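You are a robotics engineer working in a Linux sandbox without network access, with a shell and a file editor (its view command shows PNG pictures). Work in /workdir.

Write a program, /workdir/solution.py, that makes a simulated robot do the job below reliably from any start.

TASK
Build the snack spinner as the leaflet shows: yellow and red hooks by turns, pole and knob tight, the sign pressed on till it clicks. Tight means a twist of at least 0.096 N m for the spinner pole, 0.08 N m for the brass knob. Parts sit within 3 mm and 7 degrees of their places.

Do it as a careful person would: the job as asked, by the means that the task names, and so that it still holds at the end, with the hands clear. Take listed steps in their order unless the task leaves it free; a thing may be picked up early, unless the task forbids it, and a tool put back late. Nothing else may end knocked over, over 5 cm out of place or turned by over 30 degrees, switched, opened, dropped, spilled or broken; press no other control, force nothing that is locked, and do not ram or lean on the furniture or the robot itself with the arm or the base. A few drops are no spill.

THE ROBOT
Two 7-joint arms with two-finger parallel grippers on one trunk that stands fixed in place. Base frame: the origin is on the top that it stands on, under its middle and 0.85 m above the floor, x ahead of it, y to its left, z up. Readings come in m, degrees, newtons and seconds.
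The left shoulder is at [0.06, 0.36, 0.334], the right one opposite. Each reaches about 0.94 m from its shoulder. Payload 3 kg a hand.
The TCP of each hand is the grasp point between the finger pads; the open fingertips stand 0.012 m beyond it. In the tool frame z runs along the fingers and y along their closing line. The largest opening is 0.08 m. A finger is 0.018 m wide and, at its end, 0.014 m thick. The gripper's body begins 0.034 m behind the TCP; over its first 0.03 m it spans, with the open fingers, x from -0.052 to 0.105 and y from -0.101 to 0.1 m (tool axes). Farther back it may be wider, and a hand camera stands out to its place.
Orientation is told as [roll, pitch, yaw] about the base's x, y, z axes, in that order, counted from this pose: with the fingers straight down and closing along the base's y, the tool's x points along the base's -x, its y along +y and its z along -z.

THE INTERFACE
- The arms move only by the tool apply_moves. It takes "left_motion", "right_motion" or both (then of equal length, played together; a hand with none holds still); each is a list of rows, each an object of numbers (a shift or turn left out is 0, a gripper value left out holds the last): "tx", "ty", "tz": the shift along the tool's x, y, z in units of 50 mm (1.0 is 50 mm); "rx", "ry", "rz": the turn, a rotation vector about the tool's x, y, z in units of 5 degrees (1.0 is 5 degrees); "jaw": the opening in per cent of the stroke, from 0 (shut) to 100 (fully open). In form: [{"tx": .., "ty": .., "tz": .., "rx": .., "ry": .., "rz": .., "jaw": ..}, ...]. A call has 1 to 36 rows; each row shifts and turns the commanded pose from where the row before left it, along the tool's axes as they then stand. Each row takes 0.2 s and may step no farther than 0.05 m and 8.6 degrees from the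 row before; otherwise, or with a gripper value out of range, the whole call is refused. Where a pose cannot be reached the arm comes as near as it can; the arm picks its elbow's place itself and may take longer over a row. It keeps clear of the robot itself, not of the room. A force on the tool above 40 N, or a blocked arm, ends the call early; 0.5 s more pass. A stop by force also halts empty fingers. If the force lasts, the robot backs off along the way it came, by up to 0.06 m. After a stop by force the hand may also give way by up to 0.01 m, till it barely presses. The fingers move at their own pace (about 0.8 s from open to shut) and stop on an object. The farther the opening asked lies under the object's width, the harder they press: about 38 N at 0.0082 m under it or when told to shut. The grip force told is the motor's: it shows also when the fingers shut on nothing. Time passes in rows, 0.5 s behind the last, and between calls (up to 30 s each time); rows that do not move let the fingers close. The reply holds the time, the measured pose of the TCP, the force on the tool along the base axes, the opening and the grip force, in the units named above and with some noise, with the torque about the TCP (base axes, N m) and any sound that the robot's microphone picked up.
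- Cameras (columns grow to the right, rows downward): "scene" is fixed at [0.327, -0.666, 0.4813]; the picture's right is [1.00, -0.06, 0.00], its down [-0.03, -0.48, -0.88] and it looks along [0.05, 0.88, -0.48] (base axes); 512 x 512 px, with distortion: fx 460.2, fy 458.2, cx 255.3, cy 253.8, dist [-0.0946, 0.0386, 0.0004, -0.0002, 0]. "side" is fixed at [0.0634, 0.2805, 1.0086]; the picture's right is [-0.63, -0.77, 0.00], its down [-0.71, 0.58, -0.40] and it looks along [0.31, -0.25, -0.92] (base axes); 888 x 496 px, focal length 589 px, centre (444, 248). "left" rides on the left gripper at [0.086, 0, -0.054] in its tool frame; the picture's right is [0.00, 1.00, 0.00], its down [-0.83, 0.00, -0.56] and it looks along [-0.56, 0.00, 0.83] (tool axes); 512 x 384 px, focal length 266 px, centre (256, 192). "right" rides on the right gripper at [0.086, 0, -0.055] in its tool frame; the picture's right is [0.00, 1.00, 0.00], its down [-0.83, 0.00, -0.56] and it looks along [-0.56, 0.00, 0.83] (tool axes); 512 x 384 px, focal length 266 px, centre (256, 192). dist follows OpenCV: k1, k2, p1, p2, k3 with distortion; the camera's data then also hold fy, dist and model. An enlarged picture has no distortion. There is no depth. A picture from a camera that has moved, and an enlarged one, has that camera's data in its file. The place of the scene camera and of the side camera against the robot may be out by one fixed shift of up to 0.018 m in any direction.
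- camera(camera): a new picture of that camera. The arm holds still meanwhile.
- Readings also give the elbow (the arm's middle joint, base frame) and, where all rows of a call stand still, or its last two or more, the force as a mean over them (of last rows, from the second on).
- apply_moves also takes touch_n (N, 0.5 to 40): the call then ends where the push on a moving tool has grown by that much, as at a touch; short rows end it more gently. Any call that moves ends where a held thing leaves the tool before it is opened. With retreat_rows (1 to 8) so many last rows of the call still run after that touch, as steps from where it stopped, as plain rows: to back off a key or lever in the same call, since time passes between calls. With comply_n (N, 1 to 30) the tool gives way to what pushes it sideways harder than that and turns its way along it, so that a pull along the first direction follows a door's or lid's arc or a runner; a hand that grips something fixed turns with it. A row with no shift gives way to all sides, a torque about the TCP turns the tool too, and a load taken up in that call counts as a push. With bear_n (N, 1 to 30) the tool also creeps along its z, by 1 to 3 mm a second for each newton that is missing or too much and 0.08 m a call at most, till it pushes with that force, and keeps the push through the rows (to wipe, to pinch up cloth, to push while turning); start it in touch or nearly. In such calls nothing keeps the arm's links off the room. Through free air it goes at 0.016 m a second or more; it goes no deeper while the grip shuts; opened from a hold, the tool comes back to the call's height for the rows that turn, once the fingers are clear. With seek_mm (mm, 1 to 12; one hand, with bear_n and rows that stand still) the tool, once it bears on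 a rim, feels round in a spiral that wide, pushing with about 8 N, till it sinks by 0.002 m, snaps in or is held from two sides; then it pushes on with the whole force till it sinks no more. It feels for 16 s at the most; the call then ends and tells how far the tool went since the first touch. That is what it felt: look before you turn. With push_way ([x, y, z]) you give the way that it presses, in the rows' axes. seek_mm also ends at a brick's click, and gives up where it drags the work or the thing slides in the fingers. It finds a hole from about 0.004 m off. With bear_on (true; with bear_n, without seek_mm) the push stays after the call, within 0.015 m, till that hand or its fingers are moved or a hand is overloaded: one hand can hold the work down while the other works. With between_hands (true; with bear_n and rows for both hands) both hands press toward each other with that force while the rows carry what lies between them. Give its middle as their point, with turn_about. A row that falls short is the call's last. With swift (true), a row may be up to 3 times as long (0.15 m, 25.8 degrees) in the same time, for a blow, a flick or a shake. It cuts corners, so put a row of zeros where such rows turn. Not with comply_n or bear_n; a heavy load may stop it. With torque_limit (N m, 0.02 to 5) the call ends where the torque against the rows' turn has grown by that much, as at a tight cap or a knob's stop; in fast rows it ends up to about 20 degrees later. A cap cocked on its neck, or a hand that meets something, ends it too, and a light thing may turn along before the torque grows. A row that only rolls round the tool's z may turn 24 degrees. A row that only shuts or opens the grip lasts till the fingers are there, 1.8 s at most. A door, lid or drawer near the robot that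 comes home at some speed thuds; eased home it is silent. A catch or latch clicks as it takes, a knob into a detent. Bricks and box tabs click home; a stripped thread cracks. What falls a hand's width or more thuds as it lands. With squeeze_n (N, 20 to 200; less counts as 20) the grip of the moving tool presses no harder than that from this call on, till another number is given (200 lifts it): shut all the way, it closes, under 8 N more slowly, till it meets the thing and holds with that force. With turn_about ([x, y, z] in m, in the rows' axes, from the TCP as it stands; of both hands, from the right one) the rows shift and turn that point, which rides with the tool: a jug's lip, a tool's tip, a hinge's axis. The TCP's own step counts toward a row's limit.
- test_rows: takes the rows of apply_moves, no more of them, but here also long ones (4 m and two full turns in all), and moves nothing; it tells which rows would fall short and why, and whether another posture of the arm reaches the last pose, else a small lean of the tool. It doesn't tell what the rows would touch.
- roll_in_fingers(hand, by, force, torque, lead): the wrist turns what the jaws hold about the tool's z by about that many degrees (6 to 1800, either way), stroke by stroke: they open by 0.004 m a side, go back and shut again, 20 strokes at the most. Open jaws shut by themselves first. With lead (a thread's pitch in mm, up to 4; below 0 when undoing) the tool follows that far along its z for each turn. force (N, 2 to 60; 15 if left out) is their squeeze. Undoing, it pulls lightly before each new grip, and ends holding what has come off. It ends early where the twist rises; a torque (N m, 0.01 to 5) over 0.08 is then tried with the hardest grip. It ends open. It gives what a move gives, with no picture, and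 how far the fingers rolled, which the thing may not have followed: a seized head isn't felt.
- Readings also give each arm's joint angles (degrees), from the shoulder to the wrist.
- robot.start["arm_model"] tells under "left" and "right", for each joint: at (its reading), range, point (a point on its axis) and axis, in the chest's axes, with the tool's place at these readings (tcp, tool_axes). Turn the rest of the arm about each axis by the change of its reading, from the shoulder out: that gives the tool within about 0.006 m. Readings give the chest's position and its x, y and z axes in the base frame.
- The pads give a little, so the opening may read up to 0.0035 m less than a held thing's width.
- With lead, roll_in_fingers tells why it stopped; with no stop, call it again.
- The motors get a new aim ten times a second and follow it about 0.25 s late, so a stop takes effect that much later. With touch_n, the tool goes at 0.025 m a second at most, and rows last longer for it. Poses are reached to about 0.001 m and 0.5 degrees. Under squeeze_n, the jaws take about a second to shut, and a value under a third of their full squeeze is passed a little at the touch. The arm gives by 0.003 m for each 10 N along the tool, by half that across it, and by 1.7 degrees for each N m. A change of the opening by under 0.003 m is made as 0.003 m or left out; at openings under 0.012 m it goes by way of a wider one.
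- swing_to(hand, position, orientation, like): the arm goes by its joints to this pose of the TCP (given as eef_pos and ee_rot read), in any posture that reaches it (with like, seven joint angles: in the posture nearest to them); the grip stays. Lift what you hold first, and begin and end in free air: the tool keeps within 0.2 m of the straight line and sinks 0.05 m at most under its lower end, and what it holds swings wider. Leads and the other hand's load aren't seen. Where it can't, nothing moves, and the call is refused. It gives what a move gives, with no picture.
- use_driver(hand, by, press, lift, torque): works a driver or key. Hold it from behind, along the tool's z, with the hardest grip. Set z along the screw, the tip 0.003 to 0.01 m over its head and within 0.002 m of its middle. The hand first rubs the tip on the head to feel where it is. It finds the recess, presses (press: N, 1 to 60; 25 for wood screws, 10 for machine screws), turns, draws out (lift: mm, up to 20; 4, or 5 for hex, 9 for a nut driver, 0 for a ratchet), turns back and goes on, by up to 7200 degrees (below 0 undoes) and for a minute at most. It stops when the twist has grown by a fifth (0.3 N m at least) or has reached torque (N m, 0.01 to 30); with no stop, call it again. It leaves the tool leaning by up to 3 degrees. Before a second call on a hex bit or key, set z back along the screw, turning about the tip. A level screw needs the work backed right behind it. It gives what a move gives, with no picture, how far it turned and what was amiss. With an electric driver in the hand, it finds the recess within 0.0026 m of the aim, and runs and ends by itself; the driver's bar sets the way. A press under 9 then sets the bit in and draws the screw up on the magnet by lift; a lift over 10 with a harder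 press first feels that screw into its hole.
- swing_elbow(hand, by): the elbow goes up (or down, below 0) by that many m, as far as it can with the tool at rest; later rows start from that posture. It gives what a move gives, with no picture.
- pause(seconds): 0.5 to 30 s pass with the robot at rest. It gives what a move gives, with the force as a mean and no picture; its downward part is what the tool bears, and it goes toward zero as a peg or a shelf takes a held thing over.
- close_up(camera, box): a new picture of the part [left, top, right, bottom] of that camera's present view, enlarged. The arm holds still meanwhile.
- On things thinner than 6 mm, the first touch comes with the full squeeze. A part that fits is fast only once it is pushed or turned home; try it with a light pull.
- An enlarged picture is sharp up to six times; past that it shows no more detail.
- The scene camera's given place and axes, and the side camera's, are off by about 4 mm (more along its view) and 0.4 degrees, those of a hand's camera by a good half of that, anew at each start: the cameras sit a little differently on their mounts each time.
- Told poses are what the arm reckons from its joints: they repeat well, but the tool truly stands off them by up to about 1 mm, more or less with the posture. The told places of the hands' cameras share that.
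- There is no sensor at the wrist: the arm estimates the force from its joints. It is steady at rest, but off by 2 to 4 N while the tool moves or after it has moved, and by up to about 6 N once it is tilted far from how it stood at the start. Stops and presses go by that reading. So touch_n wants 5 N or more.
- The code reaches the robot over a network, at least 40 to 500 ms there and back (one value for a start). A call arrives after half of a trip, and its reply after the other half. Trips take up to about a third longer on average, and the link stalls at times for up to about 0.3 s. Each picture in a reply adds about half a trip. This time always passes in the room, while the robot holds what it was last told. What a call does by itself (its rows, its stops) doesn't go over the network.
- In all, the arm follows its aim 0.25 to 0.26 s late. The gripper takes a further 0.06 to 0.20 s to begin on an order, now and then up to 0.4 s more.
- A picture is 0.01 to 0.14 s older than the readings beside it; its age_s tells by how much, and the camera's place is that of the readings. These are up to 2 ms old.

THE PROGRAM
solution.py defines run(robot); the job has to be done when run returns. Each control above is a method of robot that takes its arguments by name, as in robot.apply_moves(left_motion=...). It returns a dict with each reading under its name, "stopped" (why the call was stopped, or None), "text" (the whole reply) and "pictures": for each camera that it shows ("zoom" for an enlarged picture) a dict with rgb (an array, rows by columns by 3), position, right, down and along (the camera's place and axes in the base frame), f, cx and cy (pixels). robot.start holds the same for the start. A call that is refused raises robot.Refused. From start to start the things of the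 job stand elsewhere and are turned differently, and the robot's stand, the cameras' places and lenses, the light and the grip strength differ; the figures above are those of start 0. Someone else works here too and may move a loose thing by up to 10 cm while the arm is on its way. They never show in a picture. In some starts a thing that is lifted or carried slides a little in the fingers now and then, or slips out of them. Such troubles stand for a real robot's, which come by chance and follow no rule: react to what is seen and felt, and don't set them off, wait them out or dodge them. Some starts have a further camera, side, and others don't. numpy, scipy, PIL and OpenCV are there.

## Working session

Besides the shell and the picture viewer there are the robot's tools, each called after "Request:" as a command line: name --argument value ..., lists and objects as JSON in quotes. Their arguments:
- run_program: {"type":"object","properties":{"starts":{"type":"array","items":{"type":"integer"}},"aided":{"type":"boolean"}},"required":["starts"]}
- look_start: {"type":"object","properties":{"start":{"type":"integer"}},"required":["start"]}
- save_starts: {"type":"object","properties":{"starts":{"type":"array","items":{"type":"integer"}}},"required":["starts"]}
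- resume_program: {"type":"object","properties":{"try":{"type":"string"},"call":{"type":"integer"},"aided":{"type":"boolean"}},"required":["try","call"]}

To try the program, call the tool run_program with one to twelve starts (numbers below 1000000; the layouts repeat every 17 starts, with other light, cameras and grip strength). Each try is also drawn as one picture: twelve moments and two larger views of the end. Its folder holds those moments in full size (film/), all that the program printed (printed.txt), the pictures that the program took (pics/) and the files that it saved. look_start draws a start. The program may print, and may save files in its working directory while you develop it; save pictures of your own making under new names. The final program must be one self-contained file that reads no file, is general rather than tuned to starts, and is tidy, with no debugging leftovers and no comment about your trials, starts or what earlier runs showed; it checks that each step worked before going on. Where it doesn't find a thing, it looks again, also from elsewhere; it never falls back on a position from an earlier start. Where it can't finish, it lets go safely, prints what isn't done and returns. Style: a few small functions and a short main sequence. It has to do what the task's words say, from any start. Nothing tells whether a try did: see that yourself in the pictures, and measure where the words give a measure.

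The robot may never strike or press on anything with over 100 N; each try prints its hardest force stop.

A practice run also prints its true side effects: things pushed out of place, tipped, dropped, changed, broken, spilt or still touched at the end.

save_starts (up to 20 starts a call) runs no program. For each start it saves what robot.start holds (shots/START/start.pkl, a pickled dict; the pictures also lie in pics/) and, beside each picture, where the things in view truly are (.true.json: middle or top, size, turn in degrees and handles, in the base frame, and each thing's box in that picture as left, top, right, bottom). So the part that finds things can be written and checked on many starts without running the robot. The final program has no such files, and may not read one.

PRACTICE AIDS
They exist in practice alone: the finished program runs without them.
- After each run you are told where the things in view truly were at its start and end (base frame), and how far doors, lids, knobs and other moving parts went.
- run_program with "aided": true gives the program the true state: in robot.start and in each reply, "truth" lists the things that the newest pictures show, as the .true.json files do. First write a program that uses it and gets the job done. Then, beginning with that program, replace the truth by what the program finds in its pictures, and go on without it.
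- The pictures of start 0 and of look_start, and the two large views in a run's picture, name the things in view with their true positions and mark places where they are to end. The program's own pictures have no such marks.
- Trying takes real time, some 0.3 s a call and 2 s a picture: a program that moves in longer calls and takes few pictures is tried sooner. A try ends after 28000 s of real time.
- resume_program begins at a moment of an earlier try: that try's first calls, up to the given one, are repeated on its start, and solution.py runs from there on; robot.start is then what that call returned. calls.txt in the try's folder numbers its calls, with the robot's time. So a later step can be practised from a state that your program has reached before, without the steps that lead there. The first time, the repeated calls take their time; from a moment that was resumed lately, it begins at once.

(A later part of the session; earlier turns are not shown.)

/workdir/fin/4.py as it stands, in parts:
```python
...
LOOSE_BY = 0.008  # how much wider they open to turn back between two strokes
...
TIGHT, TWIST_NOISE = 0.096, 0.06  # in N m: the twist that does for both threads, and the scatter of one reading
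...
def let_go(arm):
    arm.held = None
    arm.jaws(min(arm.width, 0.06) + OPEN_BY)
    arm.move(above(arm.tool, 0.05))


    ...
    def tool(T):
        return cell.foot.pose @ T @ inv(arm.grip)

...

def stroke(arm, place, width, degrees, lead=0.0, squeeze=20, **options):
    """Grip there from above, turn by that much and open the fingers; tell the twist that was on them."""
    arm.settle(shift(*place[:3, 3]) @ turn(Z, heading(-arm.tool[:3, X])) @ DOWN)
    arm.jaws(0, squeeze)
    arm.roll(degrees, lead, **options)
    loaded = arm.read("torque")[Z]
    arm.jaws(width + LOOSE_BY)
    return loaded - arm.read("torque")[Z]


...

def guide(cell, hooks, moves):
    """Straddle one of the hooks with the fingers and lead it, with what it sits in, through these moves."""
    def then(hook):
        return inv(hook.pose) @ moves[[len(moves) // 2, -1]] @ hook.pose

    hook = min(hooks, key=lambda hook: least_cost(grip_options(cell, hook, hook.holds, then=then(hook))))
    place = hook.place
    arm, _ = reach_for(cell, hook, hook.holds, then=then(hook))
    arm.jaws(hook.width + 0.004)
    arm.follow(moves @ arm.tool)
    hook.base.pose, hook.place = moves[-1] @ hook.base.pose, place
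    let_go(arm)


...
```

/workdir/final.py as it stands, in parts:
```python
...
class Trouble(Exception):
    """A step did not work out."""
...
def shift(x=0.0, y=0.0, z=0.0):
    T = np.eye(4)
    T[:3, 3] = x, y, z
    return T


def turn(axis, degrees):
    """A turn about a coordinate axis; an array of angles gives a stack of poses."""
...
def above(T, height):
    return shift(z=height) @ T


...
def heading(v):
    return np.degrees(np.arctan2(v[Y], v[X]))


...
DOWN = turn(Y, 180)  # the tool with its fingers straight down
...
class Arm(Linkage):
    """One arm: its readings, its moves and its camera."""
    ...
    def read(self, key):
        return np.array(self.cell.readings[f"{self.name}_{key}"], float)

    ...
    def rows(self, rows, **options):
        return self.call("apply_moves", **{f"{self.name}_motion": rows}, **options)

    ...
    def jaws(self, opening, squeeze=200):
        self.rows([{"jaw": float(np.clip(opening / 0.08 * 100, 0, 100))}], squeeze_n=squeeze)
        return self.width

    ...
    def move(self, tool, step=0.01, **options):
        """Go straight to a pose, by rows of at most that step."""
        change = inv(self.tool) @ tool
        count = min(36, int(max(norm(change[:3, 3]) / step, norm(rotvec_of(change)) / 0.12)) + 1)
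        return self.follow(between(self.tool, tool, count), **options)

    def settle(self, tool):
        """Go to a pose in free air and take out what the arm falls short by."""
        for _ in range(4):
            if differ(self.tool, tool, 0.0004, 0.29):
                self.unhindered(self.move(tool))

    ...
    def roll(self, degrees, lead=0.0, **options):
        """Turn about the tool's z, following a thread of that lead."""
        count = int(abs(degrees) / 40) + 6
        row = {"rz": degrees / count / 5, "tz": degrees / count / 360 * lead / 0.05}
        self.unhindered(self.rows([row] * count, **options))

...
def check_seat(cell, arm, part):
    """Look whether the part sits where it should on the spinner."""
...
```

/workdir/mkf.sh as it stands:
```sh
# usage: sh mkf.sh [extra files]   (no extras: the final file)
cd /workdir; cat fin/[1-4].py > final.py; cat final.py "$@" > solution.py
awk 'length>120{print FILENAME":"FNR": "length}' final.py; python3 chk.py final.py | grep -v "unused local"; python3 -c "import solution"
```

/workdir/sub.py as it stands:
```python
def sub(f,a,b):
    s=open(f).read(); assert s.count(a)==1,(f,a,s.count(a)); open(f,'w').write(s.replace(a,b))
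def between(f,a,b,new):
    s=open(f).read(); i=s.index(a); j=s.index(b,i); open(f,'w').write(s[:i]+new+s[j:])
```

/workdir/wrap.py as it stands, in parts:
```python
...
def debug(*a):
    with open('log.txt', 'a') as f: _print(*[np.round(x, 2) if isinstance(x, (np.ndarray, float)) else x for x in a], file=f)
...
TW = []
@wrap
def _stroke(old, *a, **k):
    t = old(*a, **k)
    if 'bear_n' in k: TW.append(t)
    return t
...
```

```bash
cd /workdir; for s in 306 301 209 202 206; do echo == $s; grep "twists\|event\|!!" runs/080_start$s/log.txt | cut -c1-200 | head; done; grep "^    r" runs/080_start206/log.txt | tail -34 | sed -e "s/np.float64//g; s/'//g; s/ q \[.*\]//; s/rx: [-0-9.]*, ry: [-0-9.]*, //" | cut -c1-190
```

```text
== 306
  twists [0.18 0.31 0.3  0.36]
!! Trouble at the bearing ring: the bearing ring is not where it was.
  twists [0.22 0.22 0.18 0.22]
== 301
  twists [0.27 0.19 0.1  0.22]
!! Trouble at the brass knob: the brass knob is not where it was.
  twists [0.3  0.24 0.26 0.26]
== 209
  twists [0.2  0.31 0.28 0.24]
  twists [0.42 0.41 0.24 0.36]
== 202
  twists [0.16 0.2  0.19 0.21]
!! Trouble at the hub: the hub is not where it was.
  twists [0.34 0.37 0.35 0.4 ]
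== 206
  event apply_moves [] right t=270 [274.5 154.7 180. ] F [-0.3 -0.4 -0.7] w 26.9 g 18.6 | stopped in row 3 (right hand): the force on the tool passed its limit 
  twists [0.13 0.13 0.21 0.11 0.1  0.21]
!! the right arm was stopped: stopped in row 3 (right hand): the force on the tool passed its limit at 40 N (the readings are from after the stop); the commanded pose is now the measured one
  twists [0.53 0.46 0.52 0.26]
    r {tx: -0.005, ty: 0.001, tz: -0.019, rz: -0.0} {} [274.7 154.5 181.3] [ -0.1  -0.2 123.4] F [-0.5 -0.1 -2.1] T [-0.03 -0.03  0.02] w 36.1 g 0.0 None
    r {jaw: 0.0} {squeeze_n: 20} [274.7 154.4 181.2] [ -0.1  -0.2 123.3] F [-0.5 -0.1 -2. ] T [-0.03 -0.06  0.03] w 27.1 g 19.0 None
    r {rz: 4.8, tz: 0.0} {bear_n: 12} [274.5 154.7 180. ] [ -0.1  -0.2 119.6] F [-0.3 -0.4 -0.7] T [-0.04 -0.03  0.04] w 26.9 g 18.6 stopped in row 3 (right hand): the force on the tool pass
    r {tx: -0.016, ty: -0.0, tz: -0.016, rz: -0.0} {} [274.1 154.2 218.3] [  0.1   0.1 152.9] F [-0.5 -0.6 -1.6] T [ 0.   -0.13 -0.12] w 33.8 g 0.0 None
    r {tx: 0.007, ty: -0.009, tz: 0.002, rz: -0.04} {} [274.7 155.  218.1] [  0.1   0.1 152.9] F [-0.2 -0.5 -2.3] T [-0.03 -0.18 -0.07] w 33.8 g 0.0 None
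    r {tx: 0.003, ty: 0.01, tz: -0.002, rz: -0.04} {} [274.9 154.2 218.2] [  0.    0.1 153.4] F [-0.4  0.7 -2.1] T [-0.17 -0.15 -0.02] w 33.8 g 0.1 None
    r {tx: -0.007, ty: -0.002, tz: -0.0, rz: 0.06} {} [274.6 154.3 217.9] [  0.1   0.1 152.9] F [ 0.2  0.4 -1.9] T [-0.14 -0.07 -0.05] w 33.8 g 0.0 None
    r {jaw: 0.0} {squeeze_n: 20} [274.7 154.4 217.9] [  0.2  -0.2 152.9] F [ 0.2  0.4 -1. ] T [-0.1  -0.09 -0.07] w 25.5 g 20.8 None
    r {rz: 4.8, tz: 0.0} {bear_n: 12} [274.6 155.  214.5] [ -0.1   0.  130.2] F [-1.8 -6.6 12.1] T [ 0.09 -0.03  0.53] w 25.8 g 20.4 None
    r {jaw: 42.5} {squeeze_n: 200} [274.5 154.8 214.6] [ -0.1   0.  130.2] F [ 0.2 -1.1 -0.3] T [ 0.1  -0.02  0.  ] w 33.8 g 0.2 None
    r {tx: 0.0, ty: -0.0, tz: -0.12, rz: -4.8} {} [274.7 154.8 214.7] [  0.1  -0.1 153. ] F [-1.7 -0.7 -0.3] T [-0.03 -0.18 -0.02] w 33.8 g 0.1 None
    r {tx: 0.001, ty: 0.007, tz: -0.07, rz: 0.0} {} [274.5 154.4 218.1] [  0.1  -0.1 153.1] F [-1.4 -1.  -2.2] T [ 0.02 -0.16  0.01] w 33.8 g 0.0 None
    r {jaw: 0.0} {squeeze_n: 20} [274.6 154.4 217.9] [  0.   -0.1 153.1] F [-1.2 -0.7 -1.7] T [ 0.02 -0.17  0.01] w 25.5 g 20.6 None
    r {rz: 4.8, tz: 0.0} {bear_n: 12} [274.6 154.5 214.6] [ -0.2  -0.1 130. ] F [-1.8 -2.9 13.7] T [-0.25  0.08  0.51] w 25.8 g 20.6 None
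    r {jaw: 42.5} {squeeze_n: 200} [274.5 154.4 214.8] [ -0.2  -0.1 130. ] F [-0.2 -1.8 -0.3] T [0.05 0.03 0.05] w 33.8 g 0.4 None
    r {tx: -0.0, ty: -0.0, tz: -0.12, rz: -4.8} {} [274.1 154.5 214.7] [ -0.1  -0.1 153. ] F [-0.6 -1.1  0.9] T [ 0.03 -0.13 -0.11] w 33.8 g 0.3 None
    r {tx: 0.009, ty: -0.004, tz: -0.07, rz: -0.0} {} [275.2 153.7 217.3] [ -0.1  -0.1 152.9] F [-1.3 -1.1 -2.2] T [ 0.12 -0.15 -0.08] w 33.8 g 0.0 None
    r {tx: -0.017, ty: -0.008, tz: -0.018, rz: -0.02} {} [273.9 154.9 218.4] [ -0.1  -0.1 152.9] F [-0.6 -1.4 -2.6] T [ 0.14 -0.11 -0.03] w 33.8 g 0.0 None
    r {tx: 0.017, ty: 0.001, tz: 0.004, rz: -0.02} {} [275.1 154.2 218. ] [  0.3   0.2 153.3] F [-0.4 -1.5 -2.2] T [ 0.09 -0.08  0.03] w 33.8 g 0.0 None
    r {tx: -0.011, ty: -0.0, tz: -0.004, rz: 0.06} {} [275.  154.3 217.9] [ -0.1  -0.1 152.9] F [ 0. -1. -2.] T [ 0.05 -0.06  0.02] w 33.8 g 0.0 None
    r {jaw: 0.0} {squeeze_n: 20} [274.  154.7 218. ] [ -0.1  -0.1 152.9] F [-0.1 -0.2 -2.7] T [ 0.03 -0.18 -0.05] w 25.5 g 20.6 None
    r {rz: 4.8, tz: 0.0} {bear_n: 12} [274.4 155.2 214.5] [ -0.2   0.  129.8] F [-1.8 -5.4 12.1] T [ 0.03 -0.01  0.46] w 25.8 g 20.7 None
    r {jaw: 42.5} {squeeze_n: 200} [274.2 155.  214.6] [ -0.1   0.  129.9] F [-0.8  0.  -0.7] T [-0.02 -0.08 -0.06] w 33.8 g 0.5 None
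    r {tx: 0.0, ty: -0.0, tz: -0.12, rz: -4.8} {} [274.3 154.8 214.6] [ -0.1  -0.1 152.9] F [-1.8 -1.9 -2. ] T [ 0.13 -0.26 -0.04] w 33.8 g 0.0 None
    r {tx: 0.009, ty: 0.003, tz: -0.072, rz: -0.0} {} [274.2 154.9 218.1] [ -0.1  -0.1 152.7] F [-1.2 -1.5 -2.1] T [ 0.11 -0.16 -0.16] w 33.8 g 0.0 None
    r {tx: 0.011, ty: 0.004, tz: -0.002, rz: -0.04} {} [275.5 153.8 218.9] [  0.1   0.1 153.1] F [ 0.4  0.  -1.4] T [ 0.02  0.01 -0.01] w 33.8 g 0.1 None
    r {tx: -0.022, ty: -0.004, tz: 0.014, rz: 0.04} {} [274.3 154.6 217.8] [  0.1   0.1 153. ] F [ 0.4  0.4 -1.4] T [-0.06  0.02 -0.07] w 33.8 g 0.0 None
    r {tx: 0.007, ty: -0.0, tz: -0.008, rz: 0.02} {} [274.3 154.6 217.9] [  0.1   0.1 153. ] F [ 0.5  0.4 -1.6] T [-0.07  0.03 -0.07] w 33.8 g 0.0 None
    r {jaw: 0.0} {squeeze_n: 20} [274.3 154.5 218.4] [ -0.2  -0.1 152.6] F [ 1.2 -0.3 -1.1] T [ 0.    0.07 -0.1 ] w 25.5 g 20.3 None
    r {rz: 4.8, tz: 0.0} {bear_n: 12} [273.1 156.9 217.5] [ -0.3   0.  129.4] F [-5.1  0.1 11.7] T [-0.06 -0.21  0.27] w 25.5 g 20.0 None
    r {jaw: 42.5} {squeeze_n: 200} [273.  156.8 217.4] [ -0.3   0.  129.4] F [-0.9 -0.3 -2.2] T [-0.05 -0.2   0.01] w 33.6 g 0.1 None
    r {tx: 0.0, ty: -0.001, tz: -0.12, rz: -4.8} {} [274.  154.7 217.2] [  0.   -0.2 153. ] F [-0.1 -0.8 -2.3] T [ 0.05 -0.07 -0.08] w 33.6 g 0.0 None
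    r {jaw: 59.5} {squeeze_n: 200} [274.  154.6 217.2] [  0.   -0.2 152.8] F [-0.2 -1.  -2.3] T [ 0.06 -0.07 -0.08] w 47.6 g 0.0 None
    r {tx: -0.003, ty: 0.0, tz: -1.0, rz: 0.0} {} [274.3 154.  266.8] [  0.   -0.2 152.8] F [-0.1 -0.2 -2. ] T [-0.01 -0.12 -0.06] w 47.6 g 0.0 None
```

```bash
cd /workdir && python3 - <<'EOF'
from sub import *
f='fin/4.py'
between(f, 'def stroke(', 'def guide(', '''def centre(arm, place):
    """Bring the hand to that place with its fingers straight down, but turned as it is."""
    arm.settle(shift(*place[:3, 3]) @ turn(Z, heading(-arm.tool[:3, X])) @ DOWN)


def run_down(arm, part, hold, lead, level):
    """Screw the part down its thread to that level, a third of a turn at a time."""
    while part.place[Z, 3] > level + lead / 20:
        centre(arm, part.pose @ hold)
        arm.jaws(0, squeeze=20)
        arm.roll(120, lead)
        arm.jaws(part.width + LOOSE_BY)
        arm.roll(-120)
        part.place[Z, 3] -= lead / 3
    part.place[Z, 3] = level


def wrench(arm, width, squeeze):
    """Give the part a short turn, pressing on it so that the foot stays put; tell the twist that it took."""
    arm.move(above(arm.tool, -0.002), 0.001)  # so that the hand does not drop when the fingers begin to slip
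    arm.jaws(0, squeeze)
    arm.roll(24, bear_n=12)
    loaded = arm.read("torque")[Z]
    arm.jaws(width + LOOSE_BY)
    twist = loaded - arm.read("torque")[Z]
    arm.move(above(arm.tool, 0.006) @ turn(Z, -24))
    return twist


def tighten(cell, arm, part, hold, width):
    """Turn the part, with more and more squeeze, until the fingers slip on it with enough twist."""
    twists = []
    for k in range(30):
        centre(arm, part.pose @ hold)
        twists.append(wrench(arm, width, squeeze=20 + 2 * max(0, k - 4)))
        if any(np.mean(twists[-n:]) > TIGHT + 2.5 * TWIST_NOISE / n ** 0.5 for n in range(4, k + 2)):
            let_go(arm)
            part.place = shift(z=part.place[Z, 3])
            return check_seat(cell, arm, part)
    raise Trouble(f"the {part.name} does not get tight")


''')
sub('wrap.py', 'def _stroke(', 'def _wrench(')
sub('wrap.py', "if 'bear_n' in k: TW", "TW")
EOF
cat > e19.py <<'EOF'

# ---- stroke details
INS = []
_rows = Arm.rows
def _r(s, rows, **k):
    try: return _rows(s, rows, **k)
    finally:
        if INS:
            r = s.cell.readings
            debug('    r', {a: round(b * len(rows), 3) for a, b in rows[0].items() if a in ('tz', 'rz', 'jaw')}, k, (s.tool[:3, 3] * 1000).round(1), 'F', s.read('ft_force'), 'T', s.read('torque')[2], 'w', s.width * 1000, 'g', s.read('grip_force'), str(r['stopped'])[:60])
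Arm.rows = _r
@wrap
def _tighten(old, *a, **k):
    INS.append(0)
    try: old(*a, **k)
    finally: INS.clear()
EOF
sh mkf.sh wrap.py e19.py
```

```text
[(19, 'scan'), (19, 'take'), (20, 'fit'), (20, 'line_up'), (21, '__init__'), (21, 'postures'), (22, 'hand_over'), (25, 'route')]
```

Request:
run_program --starts '[310,311,312,313,314,315,316,317,318,206]'

```text
start 310: the program ran to its end; ended at 1618 s after 957 calls; force stops 0; side effects: none; picture: runs/081_start310/film.png
truly, at the start (base frame, m): spinner foot middle [0.362, 0.116, 0.018], turned -107.0 degrees; bearing ring middle [0.221, -0.169, 0.014], turned -156.0 degrees; spinner hub middle [0.203, -0.088, 0.017], turned 90.0 degrees; yellow hook middle [0.256, 0.337, 0.023], turned -78.0 degrees; yellow hook middle [0.295, 0.345, 0.023], turned -78.0 degrees; red hook middle [0.334, 0.354, 0.023], turned -78.0 degrees; red hook middle [0.373, 0.362, 0.023], turned -78.0 degrees; yellow hook middle [0.413, 0.371, 0.023], turned -78.0 degrees; red hook middle [0.452, 0.379, 0.023], turned -78.0 degrees; spinner pole middle [0.375, -0.185, 0.106], turned -90.0 degrees; brass knob middle [0.289, -0.17, 0.023], turned 116.0 degrees; snack sign middle [0.435, -0.14, 0.042], turned -90.0 degrees; spinner leaflet middle [0.626, 0.098, 0.133], turned -90.0 degrees; crown cap middle [0.49, -0.343, 0.273], turned -52.0 degrees; crown cap middle [0.392, -0.351, 0.273], turned -76.0 degrees; hook board middle [0.355, 0.354, 0.011], turned -78.0 degrees
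truly, at the end (base frame, m): spinner foot middle [0.362, 0.116, 0.018], turned -107.0 degrees; bearing ring middle [0.363, 0.116, 0.176], turned -66.0 degrees; spinner hub middle [0.362, 0.115, 0.191], turned 88.0 degrees; yellow hook middle [0.422, 0.078, 0.202], turned -32.0 degrees; yellow hook middle [0.301, 0.082, 0.202], turned -152.0 degrees; red hook middle [0.36, 0.045, 0.202], turned -92.0 degrees; red hook middle [0.425, 0.148, 0.202], turned 28.0 degrees; yellow hook middle [0.365, 0.185, 0.202], turned 88.0 degrees; red hook middle [0.303, 0.153, 0.202], turned 148.0 degrees; spinner pole middle [0.362, 0.116, 0.118], turned -45.0 degrees; brass knob middle [0.362, 0.116, 0.224], turned -90.0 degrees; snack sign middle [0.362, 0.116, 0.266], turned -32.0 degrees; crown cap middle [0.392, -0.351, 0.273], turned -76.0 degrees; crown cap middle [0.421, -0.485, 0.273], turned -98.0 degrees; crown cap middle [0.49, -0.343, 0.273], turned -52.0 degrees; crown cap middle [0.513, -0.463, 0.273], turned -112.0 degrees
truly, parts that move: ring pull turns from 0 (shut) to 85 (open) degrees: -0 at the start, -0 to -0 on the way, -0 at the end; right curtain slides from 0 (shut) to 806 (open) mm: 644.6 at the start, 644.6 to 644.6 on the way, 644.6 at the end
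The spinner is built.

start 311: the program ran to its end; ended at 1515 s after 1093 calls; force stops 0; side effects: none; picture: runs/081_start311/film.png
truly, at the start (base frame, m): spinner foot middle [0.273, 0.144, 0.018], turned 2.0 degrees; bearing ring middle [0.222, -0.131, 0.014], turned -147.0 degrees; spinner hub middle [0.326, -0.095, 0.019], turned 64.0 degrees; yellow hook middle [0.25, 0.355, 0.023], turned -90.0 degrees; yellow hook middle [0.29, 0.356, 0.023], turned -90.0 degrees; red hook middle [0.33, 0.356, 0.023], turned -90.0 degrees; red hook middle [0.37, 0.356, 0.023], turned -90.0 degrees; yellow hook middle [0.41, 0.356, 0.023], turned -90.0 degrees; red hook middle [0.45, 0.356, 0.023], turned -90.0 degrees; spinner pole middle [0.372, -0.218, 0.106], turned -85.0 degrees; brass knob middle [0.092, -0.206, 0.013], turned -12.0 degrees; snack sign middle [0.428, -0.168, 0.042], turned -85.0 degrees; spinner leaflet middle [0.628, 0.091, 0.133], turned -90.0 degrees; right curtain middle [0.176, 0.723, 0.359], slid to 0.6446 (shut 0.0, open 0.806); hook board middle [0.35, 0.352, 0.011], turned -90.0 degrees; bean packet middle [0.18, 0.59, 0.06], turned -90.0 degrees
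truly, at the end (base frame, m): spinner foot middle [0.273, 0.144, 0.018], turned 2.0 degrees; bearing ring middle [0.272, 0.144, 0.176], turned 8.0 degrees; spinner hub middle [0.272, 0.144, 0.191], turned 34.0 degrees; yellow hook middle [0.214, 0.104, 0.202], turned -146.0 degrees; yellow hook middle [0.268, 0.214, 0.202], turned 94.0 degrees; red hook middle [0.277, 0.074, 0.202], turned -86.0 degrees; red hook middle [0.209, 0.174, 0.202], turned 154.0 degrees; yellow hook middle [0.336, 0.113, 0.202], turned -26.0 degrees; red hook middle [0.331, 0.183, 0.202], turned 34.0 degrees; spinner pole middle [0.273, 0.144, 0.118], turned 96.0 degrees; brass knob middle [0.273, 0.144, 0.224], turned 66.0 degrees; snack sign middle [0.273, 0.144, 0.266], turned -86.0 degrees; crown cap middle [0.392, -0.351, 0.273], turned -76.0 degrees; crown cap middle [0.49, -0.343, 0.273], turned -52.0 degrees; crown cap middle [0.513, -0.463, 0.273], turned -112.0 degrees
truly, parts that move: right curtain slides from 0 (shut) to 806 (open) mm: 644.6 at the start, 644.6 to 644.6 on the way, 644.6 at the end; ring pull turns from 0 (shut) to 85 (open) degrees: -0 at the start, -0 to -0 on the way, -0 at the end
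Trouble at the hub: the hub is not where it was.
The spinner is built.

start 312: the program ran to its end; ended at 1432 s after 1026 calls; force stops 0; side effects: none; picture: runs/081_start312/film.png
truly, at the start (base frame, m): spinner foot middle [0.325, 0.11, 0.018], turned -14.0 degrees; bearing ring middle [0.233, -0.132, 0.014], turned -75.0 degrees; spinner hub middle [0.321, -0.07, 0.02], turned 97.0 degrees; yellow hook middle [0.25, 0.372, 0.023], turned -98.0 degrees; yellow hook middle [0.289, 0.367, 0.023], turned -98.0 degrees; red hook middle [0.329, 0.361, 0.023], turned -98.0 degrees; red hook middle [0.369, 0.356, 0.023], turned -98.0 degrees; yellow hook middle [0.408, 0.35, 0.023], turned -98.0 degrees; red hook middle [0.448, 0.345, 0.023], turned -98.0 degrees; spinner pole middle [0.382, -0.195, 0.106], turned -89.0 degrees; brass knob middle [0.248, -0.218, 0.023], turned -101.0 degrees; snack sign middle [0.441, -0.148, 0.042], turned -89.0 degrees; spinner leaflet middle [0.634, 0.108, 0.133], turned -92.0 degrees; hook board middle [0.348, 0.354, 0.011], turned -98.0 degrees; bean packet middle [0.18, 0.59, 0.06], turned -90.0 degrees; right curtain middle [0.175, 0.723, 0.359], slid to 0.6446 (shut 0.0, open 0.806)
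truly, at the end (base frame, m): spinner foot middle [0.325, 0.11, 0.018], turned -14.0 degrees; bearing ring middle [0.326, 0.109, 0.176], turned 28.0 degrees; spinner hub middle [0.325, 0.109, 0.191], turned 148.0 degrees; yellow hook middle [0.263, 0.076, 0.202], turned -152.0 degrees; yellow hook middle [0.385, 0.072, 0.202], turned -32.0 degrees; red hook middle [0.323, 0.039, 0.202], turned -92.0 degrees; red hook middle [0.387, 0.142, 0.202], turned 28.0 degrees; yellow hook middle [0.328, 0.179, 0.202], turned 88.0 degrees; red hook middle [0.266, 0.146, 0.202], turned 148.0 degrees; spinner pole middle [0.325, 0.11, 0.118], turned 91.0 degrees; brass knob middle [0.325, 0.11, 0.224], turned 34.0 degrees; snack sign middle [0.325, 0.11, 0.266], turned 29.0 degrees; crown cap middle [0.392, -0.351, 0.273], turned -76.0 degrees; crown cap middle [0.421, -0.485, 0.273], turned -98.0 degrees; crown cap middle [0.49, -0.343, 0.273], turned -52.0 degrees; crown cap middle [0.513, -0.463, 0.273], turned -112.0 degrees
truly, parts that move: right curtain slides from 0 (shut) to 806 (open) mm: 644.6 at the start, 644.6 to 644.6 on the way, 644.6 at the end; ring pull turns from 0 (shut) to 85 (open) degrees: -0 at the start, -0 to -0 on the way, -0 at the end
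The spinner is built.

start 313: the program ran to its end; ended at 1451 s after 1014 calls; force stops 0; side effects: none; picture: runs/081_start313/film.png
truly, at the start (base frame, m): spinner foot middle [0.258, 0.218, 0.018], turned -128.0 degrees; bearing ring middle [0.42, 0.04, 0.004], turned -160.0 degrees; spinner hub middle [0.325, -0.119, 0.021], turned -16.0 degrees; yellow hook middle [0.263, 0.446, 0.023], turned -82.0 degrees; yellow hook middle [0.303, 0.451, 0.023], turned -82.0 degrees; red hook middle [0.342, 0.457, 0.023], turned -82.0 degrees; red hook middle [0.382, 0.462, 0.023], turned -82.0 degrees; yellow hook middle [0.422, 0.467, 0.023], turned -82.0 degrees; red hook middle [0.461, 0.472, 0.023], turned -82.0 degrees; spinner pole middle [0.387, -0.125, 0.106], turned -92.0 degrees; brass knob middle [0.259, -0.014, 0.023], turned 169.0 degrees; snack sign middle [0.449, -0.083, 0.042], turned -92.0 degrees; spinner leaflet middle [0.634, 0.208, 0.133], turned -88.0 degrees; crown cap middle [0.49, -0.243, 0.273], turned -52.0 degrees; crown cap middle [0.392, -0.251, 0.273], turned -76.0 degrees; beer bottle middle [0.49, -0.243, 0.137], turned -52.0 degrees
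truly, at the end (base frame, m): spinner foot middle [0.258, 0.218, 0.018], turned -128.0 degrees; bearing ring middle [0.259, 0.218, 0.176], turned -97.0 degrees; spinner hub middle [0.258, 0.218, 0.191], turned -49.0 degrees; yellow hook middle [0.281, 0.284, 0.202], turned 71.0 degrees; yellow hook middle [0.305, 0.165, 0.202], turned -49.0 degrees; red hook middle [0.212, 0.271, 0.202], turned 131.0 degrees; red hook middle [0.327, 0.232, 0.202], turned 11.0 degrees; yellow hook middle [0.19, 0.204, 0.202], turned -169.0 degrees; red hook middle [0.236, 0.151, 0.202], turned -109.0 degrees; spinner pole middle [0.258, 0.218, 0.118], turned -120.0 degrees; brass knob middle [0.258, 0.218, 0.224], turned -25.0 degrees; snack sign middle [0.258, 0.218, 0.266], turned -169.0 degrees; crown cap middle [0.421, -0.385, 0.273], turned -98.0 degrees; crown cap middle [0.392, -0.251, 0.273], turned -76.0 degrees; crown cap middle [0.513, -0.363, 0.273], turned -112.0 degrees; crown cap middle [0.49, -0.243, 0.273], turned -52.0 degrees
truly, parts that move: ring pull turns from 0 (shut) to 85 (open) degrees: -0 at the start, -0 to -0 on the way, -0 at the end
The spinner is built.

start 314: the program ran to its end; ended at 1815 s after 998 calls; force stops 0; side effects: none; picture: runs/081_start314/film.png
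truly, at the start (base frame, m): spinner foot middle [0.362, 0.165, 0.018], turned -113.0 degrees; bearing ring middle [0.231, -0.117, 0.011], turned 74.0 degrees; spinner hub middle [0.36, -0.027, 0.021], turned -138.0 degrees; yellow hook middle [0.257, 0.397, 0.023], turned -85.0 degrees; yellow hook middle [0.297, 0.4, 0.023], turned -85.0 degrees; red hook middle [0.336, 0.403, 0.023], turned -85.0 degrees; red hook middle [0.376, 0.406, 0.023], turned -85.0 degrees; yellow hook middle [0.416, 0.41, 0.023], turned -85.0 degrees; red hook middle [0.456, 0.413, 0.023], turned -85.0 degrees; spinner pole middle [0.391, -0.139, 0.106], turned -93.0 degrees; brass knob middle [0.277, -0.077, 0.023], turned 0.0 degrees; snack sign middle [0.454, -0.098, 0.042], turned -93.0 degrees; spinner leaflet middle [0.613, 0.112, 0.133], turned -92.0 degrees; hook board middle [0.357, 0.401, 0.011], turned -85.0 degrees; bean packet middle [0.18, 0.64, 0.06], turned -90.0 degrees; right curtain middle [0.176, 0.773, 0.359], slid to 0.6446 (shut 0.0, open 0.806)
truly, at the end (base frame, m): spinner foot middle [0.362, 0.165, 0.018], turned -113.0 degrees; bearing ring middle [0.363, 0.165, 0.176], turned 21.0 degrees; spinner hub middle [0.362, 0.165, 0.191], turned 129.0 degrees; yellow hook middle [0.338, 0.1, 0.202], turned -111.0 degrees; yellow hook middle [0.432, 0.177, 0.202], turned 9.0 degrees; red hook middle [0.293, 0.154, 0.202], turned -171.0 degrees; red hook middle [0.407, 0.111, 0.202], turned -51.0 degrees; yellow hook middle [0.318, 0.22, 0.202], turned 129.0 degrees; red hook middle [0.387, 0.231, 0.202], turned 69.0 degrees; spinner pole middle [0.362, 0.165, 0.118], turned -61.0 degrees; brass knob middle [0.362, 0.165, 0.224], turned -23.0 degrees; snack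 sign middle [0.362, 0.165, 0.266], turned -111.0 degrees; crown cap middle [0.392, -0.301, 0.273], turned -76.0 degrees; crown cap middle [0.421, -0.435, 0.273], turned -98.0 degrees; crown cap middle [0.49, -0.293, 0.273], turned -52.0 degrees; crown cap middle [0.513, -0.413, 0.273], turned -112.0 degrees
truly, parts that move: right curtain slides from 0 (shut) to 806 (open) mm: 644.6 at the start, 644.6 to 644.6 on the way, 644.6 at the end; ring pull turns from 0 (shut) to 85 (open) degrees: -0 at the start, -0 to -0 on the way, -0 at the end
The spinner is built.

start 315: the program ran to its end; ended at 1607 s after 1027 calls; force stops 0; side effects: none; picture: runs/081_start315/film.png
truly, at the start (base frame, m): spinner foot middle [0.244, 0.098, 0.018], turned -106.0 degrees; bearing ring middle [0.483, -0.134, 0.011], turned -180.0 degrees; spinner hub middle [0.35, -0.07, 0.02], turned 103.0 degrees; yellow hook middle [0.239, 0.359, 0.023], turned -94.0 degrees; yellow hook middle [0.279, 0.356, 0.023], turned -94.0 degrees; red hook middle [0.319, 0.354, 0.023], turned -94.0 degrees; red hook middle [0.359, 0.351, 0.023], turned -94.0 degrees; yellow hook middle [0.399, 0.348, 0.023], turned -94.0 degrees; red hook middle [0.439, 0.345, 0.023], turned -94.0 degrees; spinner pole middle [0.35, -0.204, 0.106], turned -111.0 degrees; brass knob middle [0.27, -0.162, 0.023], turned 95.0 degrees; snack sign middle [0.422, -0.183, 0.042], turned -111.0 degrees; spinner leaflet middle [0.624, 0.095, 0.133], turned -93.0 degrees; right curtain middle [0.175, 0.723, 0.359], slid to 0.6446 (shut 0.0, open 0.806); pole board middle [0.338, -0.151, 0.011], turned -111.0 degrees; bean packet middle [0.18, 0.59, 0.06], turned -90.0 degrees
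truly, at the end (base frame, m): spinner foot middle [0.244, 0.098, 0.018], turned -106.0 degrees; bearing ring middle [0.244, 0.099, 0.176], turned 66.0 degrees; spinner hub middle [0.244, 0.098, 0.191], turned -72.0 degrees; yellow hook middle [0.176, 0.113, 0.202], turned 168.0 degrees; yellow hook middle [0.291, 0.15, 0.202], turned 48.0 degrees; red hook middle [0.313, 0.084, 0.202], turned -12.0 degrees; red hook middle [0.222, 0.165, 0.202], turned 108.0 degrees; yellow hook middle [0.266, 0.032, 0.202], turned -72.0 degrees; red hook middle [0.197, 0.046, 0.202], turned -132.0 degrees; spinner pole middle [0.244, 0.098, 0.118], turned 83.0 degrees; brass knob middle [0.244, 0.098, 0.224], turned -41.0 degrees; snack sign middle [0.244, 0.098, 0.266], turned -132.0 degrees; crown cap middle [0.392, -0.351, 0.273], turned -76.0 degrees; crown cap middle [0.421, -0.485, 0.273], turned -98.0 degrees; crown cap middle [0.49, -0.343, 0.273], turned -52.0 degrees; crown cap middle [0.513, -0.463, 0.273], turned -112.0 degrees
truly, parts that move: right curtain slides from 0 (shut) to 806 (open) mm: 644.6 at the start, 644.6 to 644.6 on the way, 644.6 at the end; ring pull turns from 0 (shut) to 85 (open) degrees: -0 at the start, -0 to -0 on the way, -0 at the end
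The spinner is built.

start 316: the program ran to its end; ended at 1465 s after 989 calls; force stops 0; side effects: none; picture: runs/081_start316/film.png
truly, at the start (base frame, m): spinner foot middle [0.33, 0.143, 0.018], turned 85.0 degrees; bearing ring middle [0.427, -0.081, 0.012], turned 127.0 degrees; spinner hub middle [0.33, -0.129, 0.021], turned -93.0 degrees; yellow hook middle [0.256, 0.358, 0.023], turned -92.0 degrees; yellow hook middle [0.296, 0.357, 0.023], turned -92.0 degrees; red hook middle [0.336, 0.355, 0.023], turned -92.0 degrees; red hook middle [0.376, 0.354, 0.023], turned -92.0 degrees; yellow hook middle [0.416, 0.353, 0.023], turned -92.0 degrees; red hook middle [0.456, 0.351, 0.023], turned -92.0 degrees; spinner pole middle [0.356, -0.201, 0.106], turned -93.0 degrees; brass knob middle [0.286, -0.227, 0.023], turned -115.0 degrees; snack sign middle [0.418, -0.159, 0.042], turned -93.0 degrees; spinner leaflet middle [0.599, 0.099, 0.133], turned -90.0 degrees; right curtain middle [0.175, 0.723, 0.359], slid to 0.6446 (shut 0.0, open 0.806); hook board middle [0.356, 0.351, 0.011], turned -92.0 degrees; bean packet middle [0.18, 0.59, 0.06], turned -90.0 degrees
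truly, at the end (base frame, m): spinner foot middle [0.33, 0.143, 0.018], turned 85.0 degrees; bearing ring middle [0.331, 0.143, 0.176], turned -96.0 degrees; spinner hub middle [0.331, 0.144, 0.191], turned 59.0 degrees; yellow hook middle [0.296, 0.205, 0.202], turned 119.0 degrees; yellow hook middle [0.401, 0.142, 0.202], turned -1.0 degrees; red hook middle [0.367, 0.204, 0.202], turned 59.0 degrees; red hook middle [0.365, 0.082, 0.202], turned -61.0 degrees; yellow hook middle [0.295, 0.083, 0.202], turned -121.0 degrees; red hook middle [0.261, 0.145, 0.202], turned 179.0 degrees; spinner pole middle [0.33, 0.143, 0.118], turned -63.0 degrees; brass knob middle [0.33, 0.143, 0.224], turned -71.0 degrees; snack sign middle [0.33, 0.143, 0.266], turned -61.0 degrees; crown cap middle [0.392, -0.351, 0.273], turned -76.0 degrees; crown cap middle [0.49, -0.343, 0.273], turned -52.0 degrees; crown cap middle [0.513, -0.463, 0.273], turned -112.0 degrees
truly, parts that move: right curtain slides from 0 (shut) to 806 (open) mm: 644.6 at the start, 644.6 to 644.6 on the way, 644.6 at the end; ring pull turns from 0 (shut) to 85 (open) degrees: -0 at the start, -0 to -0 on the way, -0 at the end
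The spinner is built.

start 317: the program ran to its end; ended at 1661 s after 1152 calls; force stops 0; side effects: none; picture: runs/081_start317/film.png
truly, at the start (base frame, m): spinner foot middle [0.282, 0.115, 0.018], turned -160.0 degrees; bearing ring middle [0.293, -0.111, 0.014], turned -5.0 degrees; spinner hub middle [0.351, -0.097, 0.021], turned -95.0 degrees; yellow hook middle [0.254, 0.357, 0.023], turned -94.0 degrees; yellow hook middle [0.294, 0.354, 0.023], turned -94.0 degrees; red hook middle [0.334, 0.352, 0.023], turned -94.0 degrees; red hook middle [0.374, 0.349, 0.023], turned -94.0 degrees; yellow hook middle [0.414, 0.346, 0.023], turned -94.0 degrees; red hook middle [0.454, 0.343, 0.023], turned -94.0 degrees; spinner pole middle [0.375, -0.169, 0.106], turned -95.0 degrees; brass knob middle [0.281, -0.056, 0.023], turned -76.0 degrees; snack sign middle [0.439, -0.13, 0.042], turned -95.0 degrees; spinner leaflet middle [0.607, 0.059, 0.133], turned -89.0 degrees; hook board middle [0.354, 0.346, 0.011], turned -94.0 degrees; crown cap middle [0.49, -0.343, 0.273], turned -52.0 degrees; right curtain middle [0.176, 0.723, 0.359], slid to 0.6446 (shut 0.0, open 0.806)
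truly, at the end (base frame, m): spinner foot middle [0.282, 0.115, 0.018], turned -160.0 degrees; bearing ring middle [0.281, 0.115, 0.176], turned 142.0 degrees; spinner hub middle [0.282, 0.115, 0.191], turned 178.0 degrees; yellow hook middle [0.212, 0.117, 0.202], turned 178.0 degrees; yellow hook middle [0.319, 0.175, 0.202], turned 58.0 degrees; red hook middle [0.248, 0.177, 0.202], turned 118.0 degrees; red hook middle [0.352, 0.113, 0.202], turned -2.0 degrees; yellow hook middle [0.315, 0.054, 0.202], turned -62.0 degrees; red hook middle [0.245, 0.055, 0.202], turned -122.0 degrees; spinner pole middle [0.282, 0.115, 0.118], turned -4.0 degrees; brass knob middle [0.282, 0.115, 0.224], turned -82.0 degrees; snack sign middle [0.282, 0.115, 0.266], turned -121.0 degrees; crown cap middle [0.392, -0.351, 0.273], turned -76.0 degrees; crown cap middle [0.421, -0.485, 0.273], turned -98.0 degrees; crown cap middle [0.49, -0.343, 0.273], turned -52.0 degrees; crown cap middle [0.513, -0.463, 0.273], turned -112.0 degrees
truly, parts that move: right curtain slides from 0 (shut) to 806 (open) mm: 644.6 at the start, 644.6 to 644.6 on the way, 644.6 at the end; ring pull turns from 0 (shut) to 85 (open) degrees: -0 at the start, -0 to -0 on the way, -0 at the end
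Trouble at the yellow hook: the yellow hook sticks in its board.
Trouble at the yellow hook: the yellow hook sticks in its board.
Trouble at the yellow hook: the yellow hook sticks in its board.
Trouble at the red hook: the red hook sticks in its board.
The spinner is built.

start 318: the program ran to its end; ended at 1522 s after 966 calls; force stops 0; side effects: none; picture: runs/081_start318/film.png
truly, at the start (base frame, m): spinner foot middle [0.37, 0.095, 0.018], turned -23.0 degrees; bearing ring middle [0.248, -0.051, 0.004], turned 32.0 degrees; spinner hub middle [0.348, -0.109, 0.021], turned 22.0 degrees; yellow hook middle [0.265, 0.36, 0.023], turned -95.0 degrees; yellow hook middle [0.304, 0.357, 0.023], turned -95.0 degrees; red hook middle [0.344, 0.354, 0.023], turned -95.0 degrees; red hook middle [0.384, 0.351, 0.023], turned -95.0 degrees; yellow hook middle [0.424, 0.347, 0.023], turned -95.0 degrees; red hook middle [0.464, 0.344, 0.023], turned -95.0 degrees; spinner pole middle [0.366, -0.222, 0.106], turned -98.0 degrees; brass knob middle [0.289, -0.207, 0.023], turned 50.0 degrees; snack sign middle [0.431, -0.185, 0.042], turned -98.0 degrees; spinner leaflet middle [0.63, 0.059, 0.133], turned -88.0 degrees; hook board middle [0.364, 0.348, 0.011], turned -95.0 degrees; crown cap middle [0.49, -0.343, 0.273], turned -52.0 degrees; crown cap middle [0.392, -0.351, 0.273], turned -76.0 degrees
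truly, at the end (base frame, m): spinner foot middle [0.37, 0.095, 0.018], turned -23.0 degrees; bearing ring middle [0.37, 0.094, 0.176], turned 173.0 degrees; spinner hub middle [0.37, 0.094, 0.191], turned 165.0 degrees; yellow hook middle [0.302, 0.112, 0.202], turned 165.0 degrees; yellow hook middle [0.388, 0.026, 0.202], turned -75.0 degrees; red hook middle [0.32, 0.044, 0.202], turned -135.0 degrees; red hook middle [0.438, 0.076, 0.202], turned -15.0 degrees; yellow hook middle [0.419, 0.144, 0.202], turned 45.0 degrees; red hook middle [0.352, 0.162, 0.202], turned 105.0 degrees; spinner pole middle [0.37, 0.095, 0.118], turned -84.0 degrees; brass knob middle [0.37, 0.095, 0.224], turned -145.0 degrees; snack sign middle [0.37, 0.095, 0.266], turned -74.0 degrees; crown cap middle [0.392, -0.351, 0.273], turned -76.0 degrees; crown cap middle [0.421, -0.485, 0.273], turned -98.0 degrees; crown cap middle [0.49, -0.343, 0.273], turned -52.0 degrees; crown cap middle [0.513, -0.463, 0.273], turned -112.0 degrees
truly, parts that move: ring pull turns from 0 (shut) to 85 (open) degrees: -0 at the start, -0 to -0 on the way, -0 at the end; right curtain slides from 0 (shut) to 806 (open) mm: 644.6 at the start, 644.6 to 644.6 on the way, 644.6 at the end
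The spinner is built.

start 206: the program ran to its end; ended at 1512 s after 1047 calls; force stops 0; side effects: none; picture: runs/081_start206/film.png
truly, at the start (base frame, m): spinner foot middle [0.274, 0.155, 0.018], turned 177.0 degrees; bearing ring middle [0.293, -0.091, 0.009], turned 74.0 degrees; spinner hub middle [0.393, -0.091, 0.019], turned 65.0 degrees; yellow hook middle [0.245, 0.354, 0.023], turned -90.0 degrees; yellow hook middle [0.285, 0.354, 0.023], turned -90.0 degrees; red hook middle [0.325, 0.354, 0.023], turned -90.0 degrees; red hook middle [0.365, 0.354, 0.023], turned -90.0 degrees; yellow hook middle [0.405, 0.354, 0.023], turned -90.0 degrees; red hook middle [0.445, 0.354, 0.023], turned -90.0 degrees; spinner pole middle [0.401, -0.218, 0.106], turned -87.0 degrees; brass knob middle [0.307, -0.162, 0.023], turned 85.0 degrees; snack sign middle [0.459, -0.17, 0.042], turned -87.0 degrees; spinner leaflet middle [0.613, 0.165, 0.133], turned -88.0 degrees; right curtain middle [0.175, 0.723, 0.359], slid to 0.6446 (shut 0.0, open 0.806); hook board middle [0.345, 0.35, 0.011], turned -90.0 degrees; bean packet middle [0.18, 0.59, 0.06], turned -90.0 degrees
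truly, at the end (base frame, m): spinner foot middle [0.274, 0.155, 0.018], turned 177.0 degrees; spinner hub middle [0.275, 0.155, 0.191], turned -75.0 degrees; yellow hook middle [0.324, 0.205, 0.202], turned 45.0 degrees; yellow hook middle [0.207, 0.173, 0.202], turned 165.0 degrees; red hook middle [0.343, 0.137, 0.202], turned -15.0 degrees; red hook middle [0.256, 0.222, 0.202], turned 105.0 degrees; yellow hook middle [0.293, 0.087, 0.202], turned -75.0 degrees; red hook middle [0.225, 0.105, 0.202], turned -135.0 degrees; spinner pole middle [0.274, 0.155, 0.118], turned 123.0 degrees; brass knob middle [0.274, 0.155, 0.224], turned -21.0 degrees; snack sign middle [0.274, 0.155, 0.266], turned -75.0 degrees; crown cap middle [0.392, -0.351, 0.273], turned -76.0 degrees; crown cap middle [0.421, -0.485, 0.273], turned -98.0 degrees; crown cap middle [0.49, -0.343, 0.273], turned -52.0 degrees; crown cap middle [0.513, -0.463, 0.273], turned -112.0 degrees
truly, parts that move: right curtain slides from 0 (shut) to 806 (open) mm: 644.6 at the start, 644.6 to 644.6 on the way, 644.6 at the end; ring pull turns from 0 (shut) to 85 (open) degrees: -0 at the start, -0 to -0 on the way, -0 at the end
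The spinner is built.
```

```bash
cd /workdir; cp -r fin old/fin_081; for s in 310 311 312 313 314 315 316 317 318 206; do echo -n "$s "; grep "twists" runs/081_start$s/log.txt | cut -c1-120 | tr '\n' ' '; grep event runs/081_start$s/log.txt | grep -o "\[.[a-z]*.\]" | tr '\n' ' '; echo; done; grep "^    r" runs/081_start206/log.txt | head -22 | sed -e "s/np.float64//g; s/'//g" | cut -c1-150; grep -B8 -A2 "sticks" runs/081_start317/log.txt | grep -v seen | cut -c1-170 | head -60
```

```text
310   twists [0.26 0.26 0.25 0.27]   twists [0.27 0.3  0.21 0.28] ['snap'] 
311   twists [0.1  0.14 0.17 0.09 0.07 0.13 0.2  0.2  0.28]   twists [ 0.05  0.05 -0.03  0.06  0.1   0.42  0.59] ['snap'] 
312   twists [0.13 0.13 0.15 0.05 0.04 0.1  0.2  0.17 0.2  0.29]   twists [0.2  0.19 0.22 0.19] ['snap'] 
313   twists [0.12 0.22 0.26 0.11]   twists [0.21 0.37 0.33 0.3 ] ['snap'] 
314   twists [0.17 0.17 0.26 0.24]   twists [0.16 0.11 0.13 0.13 0.17 0.2  0.13 0.27] ['snap'] 
315   twists [0.17 0.09 0.22 0.17 0.1  0.26]   twists [0.5  0.55 0.51 0.48] ['snap'] 
316   twists [0.14 0.16 0.16 0.23]   twists [0.27 0.17 0.26 0.23] ['snap'] 
317   twists [0.04 0.25 0.15 0.11 0.2 ]   twists [0.51 0.46 0.51 0.62] ['snap'] 
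318   twists [0.11 0.25 0.14 0.11 0.13 0.26]   twists [0.22 0.34 0.17 0.2 ] ['snap'] 
206   twists [0.21 0.19 0.12 0.12 0.14 0.16 0.18]   twists [0.57 0.5  0.5  0.45] ['snap'] 
    r {tz: 0.116, rz: -0.0} {} [274.9 155.8 180.7] F [ 0.2 -0.2 -2. ] T -0.11 w 35.7 g 0.0 None
    r {tz: 0.002, rz: -0.02} {} [274.9 154.8 180.8] F [ 0.2  0.8 -1.7] T -0.09 w 35.7 g 0.1 None
    r {tz: 0.004, rz: -0.0} {} [275.3 156.7 181.1] F [-0.1 -0.9 -1.3] T -0.09 w 35.7 g 0.2 None
    r {tz: 0.01, rz: 0.0} {} [274.8 155.2 180.2] F [-0.7 -0.9  0. ] T -0.11 w 35.7 g 0.2 None
    r {tz: 0.04, rz: -0.0} {} [274.9 155.5 180.2] F [-1.4 -2.2  4.2] T -0.13 w 35.7 g 0.0 None
    r {jaw: 0.0} {squeeze_n: 20} [274.3 155.2 180.2] F [-1.6 -3.3  5. ] T -0.1 w 27.1 g 19.6 None
    r {rz: 4.8, tz: 0.0} {bear_n: 12} [274.3 156.1 180.3] F [ 0.1 -2.9 12.5] T 0.24 w 27.1 g 20.4 None
    r {jaw: 44.75} {squeeze_n: 200} [274.2 155.9 180.3] F [ 0.9  0.2 -2.4] T 0.03 w 36.1 g 0.0 None
    r {tz: -0.12, rz: -4.8} {} [274.9 155.3 180.2] F [-0.7 -0.3 -1.7] T -0.18 w 36.1 g 0.0 None
    r {tz: -0.008, rz: 0.0} {} [274.7 155.4 181.3] F [-0.6 -0.9 -1.5] T -0.18 w 36.1 g 0.1 None
    r {tz: 0.014, rz: -0.02} {} [274.8 155.4 179.9] F [ 0.3 -1.  -2.2] T -0.16 w 36.1 g 0.1 None
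    r {tz: -0.014, rz: -0.02} {} [275.2 155.7 181.3] F [-0.9 -0.3 -1.4] T -0.1 w 36.1 g 0.0 None
    r {tz: 0.014, rz: 0.04} {} [275.  155.7 180.1] F [-1.3  0.3 -1.1] T -0.04 w 36.1 g 0.1 None
    r {tz: 0.04, rz: 0.0} {} [275.2 156.  180.1] F [-2. -2.  3.] T -0.07 w 36.1 g 0.2 None
    r {jaw: 0.0} {squeeze_n: 20} [274.2 155.7 180.1] F [-3.5 -4.1  4.5] T -0.04 w 27.1 g 18.9 None
    r {rz: 4.8, tz: 0.0} {bear_n: 12} [274.3 156.3 180.3] F [-2.2 -6.3 11. ] T 0.12 w 27.1 g 19.4 None
    r {jaw: 44.75} {squeeze_n: 200} [274.2 156.1 180.3] F [-0.7 -1.6 -1.6] T -0.07 w 36.1 g 0.1 None
    r {tz: -0.12, rz: -4.8} {} [275.1 155.9 181.1] F [ 0.6  0.8 -1.8] T -0.08 w 36.1 g 0.1 None
    r {tz: 0.01, rz: -0.0} {} [274.5 155.6 180.2] F [ 0.5  0.2 -2. ] T 0.01 w 36.1 g 0.1 None
    r {tz: -0.008, rz: -0.02} {} [274.5 155.6 181.1] F [ 1.  -0.1 -1.3] T -0.03 w 36.1 g 0.0 None
    r {tz: 0.01, rz: -0.02} {} [275.9 155.9 179.9] F [ 0.1 -0.5 -2.3] T -0.04 w 36.1 g 0.0 None
    r {tz: -0.014, rz: -0.02} {} [274.4 155.7 181.1] F [-0.1 -0.4 -3. ] T -0.1 w 36.1 g 0.2 None
  down -0.6 left t=870 [318.1 126.5 216.5] F [ 2.6 -0.2  0.9] w 6.8 g 40.5 | None
  locate spinner [0.67] [280.73 115.34  -0.33] [-1.16 -0.2  -0.12] [-0.  -0.   0.3] k106
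  locate yellow hook [0.57] [299.33 120.92 202.07] [0.41 0.32 0.44] [-0.   0.3 -0.1] k108
== checkpoint 5 yellow hook t 872.9
grip yellow hook left [  70.   30.  -77.  153. -136.  -21.   37.] t 891.2
  locate yellow hook [0.66] [332.82 415.35  21.01] [ 0.5  -0.42  0.01] [-0.  -0.   0.2] k110
  locate yellow hook [0.66] [333.02 415.49  20.97] [-0.17  0.18 -0.03] [ 0.  -0.1 -0.1] k111
  weigh 3.9
!! Trouble at the yellow hook: the yellow hook sticks in its board.
  locate spinner [0.63] [283.94 115.45  -0.  ] [-0.62 -0.21 -0.06] [ 0.  -0.   2.1] k114
grip yellow hook left [  70.   31.  -78.  153. -134.  -22.   35.] t 929.5
  locate yellow hook [0.66] [332.91 415.21  21.01] [ 0.33 -0.07  0.01] [-0.  -0.1 -0.8] k115
  locate yellow hook [0.64] [332.9  415.39  21.05] [-0.18 -0.03  0.05] [-0. -0.  0.] k116
  weigh 3.3
!! Trouble at the yellow hook: the yellow hook sticks in its board.
  locate spinner [0.65] [284.03 115.15   0.09] [-0.37 -0.47 -0.02] [ 0.  -0.   2.1] k119
--
guide spinner foot turn 30.0 x 95.78
grip yellow hook right [ 61.  14.   6. 107.  -4.  74.  -9.] t 1070.5
  locate yellow hook [0.49] [287.21 133.55 201.12] [-0.47 -1.2   0.07] [-0.  -0.  -1.8] k140
  locate yellow hook [0.59] [287.36 133.59 201.17] [ 0.07 -0.14  0.05] [-0.   0.   0.1] k141
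grip yellow hook left [ 32.   8. -35. 157. -36.  18. -66.] t 1100.3
  locate yellow hook [0.57] [451.72 399.87  21.12] [-0.47 -0.68  0.12] [-0.  -0.1  0.2] k143
  locate yellow hook [0.59] [451.79 399.33  21.06] [0.48 0.15 0.05] [-0.  -0.1 -0.1] k144
  weigh 3.3
!! Trouble at the yellow hook: the yellow hook sticks in its board.
  locate spinner [0.57] [283.33 115.26   0.09] [-0.93 -0.36  0.01] [-0.  -0.  83.2] k147
--
  down -0.5 left t=1286 [311.2 138.2 216.1] F [2.9 2.  1.2] w 6.8 g 41.2 | None
  locate spinner [0.55] [281.09 114.98  -0.18] [-0.59  0.35 -0.04] [ 0.   0.  -0.9] k178
  locate red hook [0.56] [296.52 126.93 201.99] [0.6  0.39 0.2 ] [ 0.  -0.1  0.3] k180
== checkpoint 8 red hook t 1288.6
grip red hook left [ 19.   2. -25. 162. -49.  18. -57.] t 1305.7
  locate red hook [0.59] [411.71 405.46  21.11] [-0.35 -1.05  0.11] [-0.  -0.1  0.2] k182
  locate red hook [0.62] [411.81 405.28  21.09] [0.13 0.13 0.09] [-0.   0.  -0.1] k183
  weigh 3.3
!! Trouble at the red hook: the red hook sticks in its board.
  locate spinner [0.59] [283.42 114.88   0.09] [-1.14 -0.8  -0.01] [ 0.  -0.  82.9] k186
```

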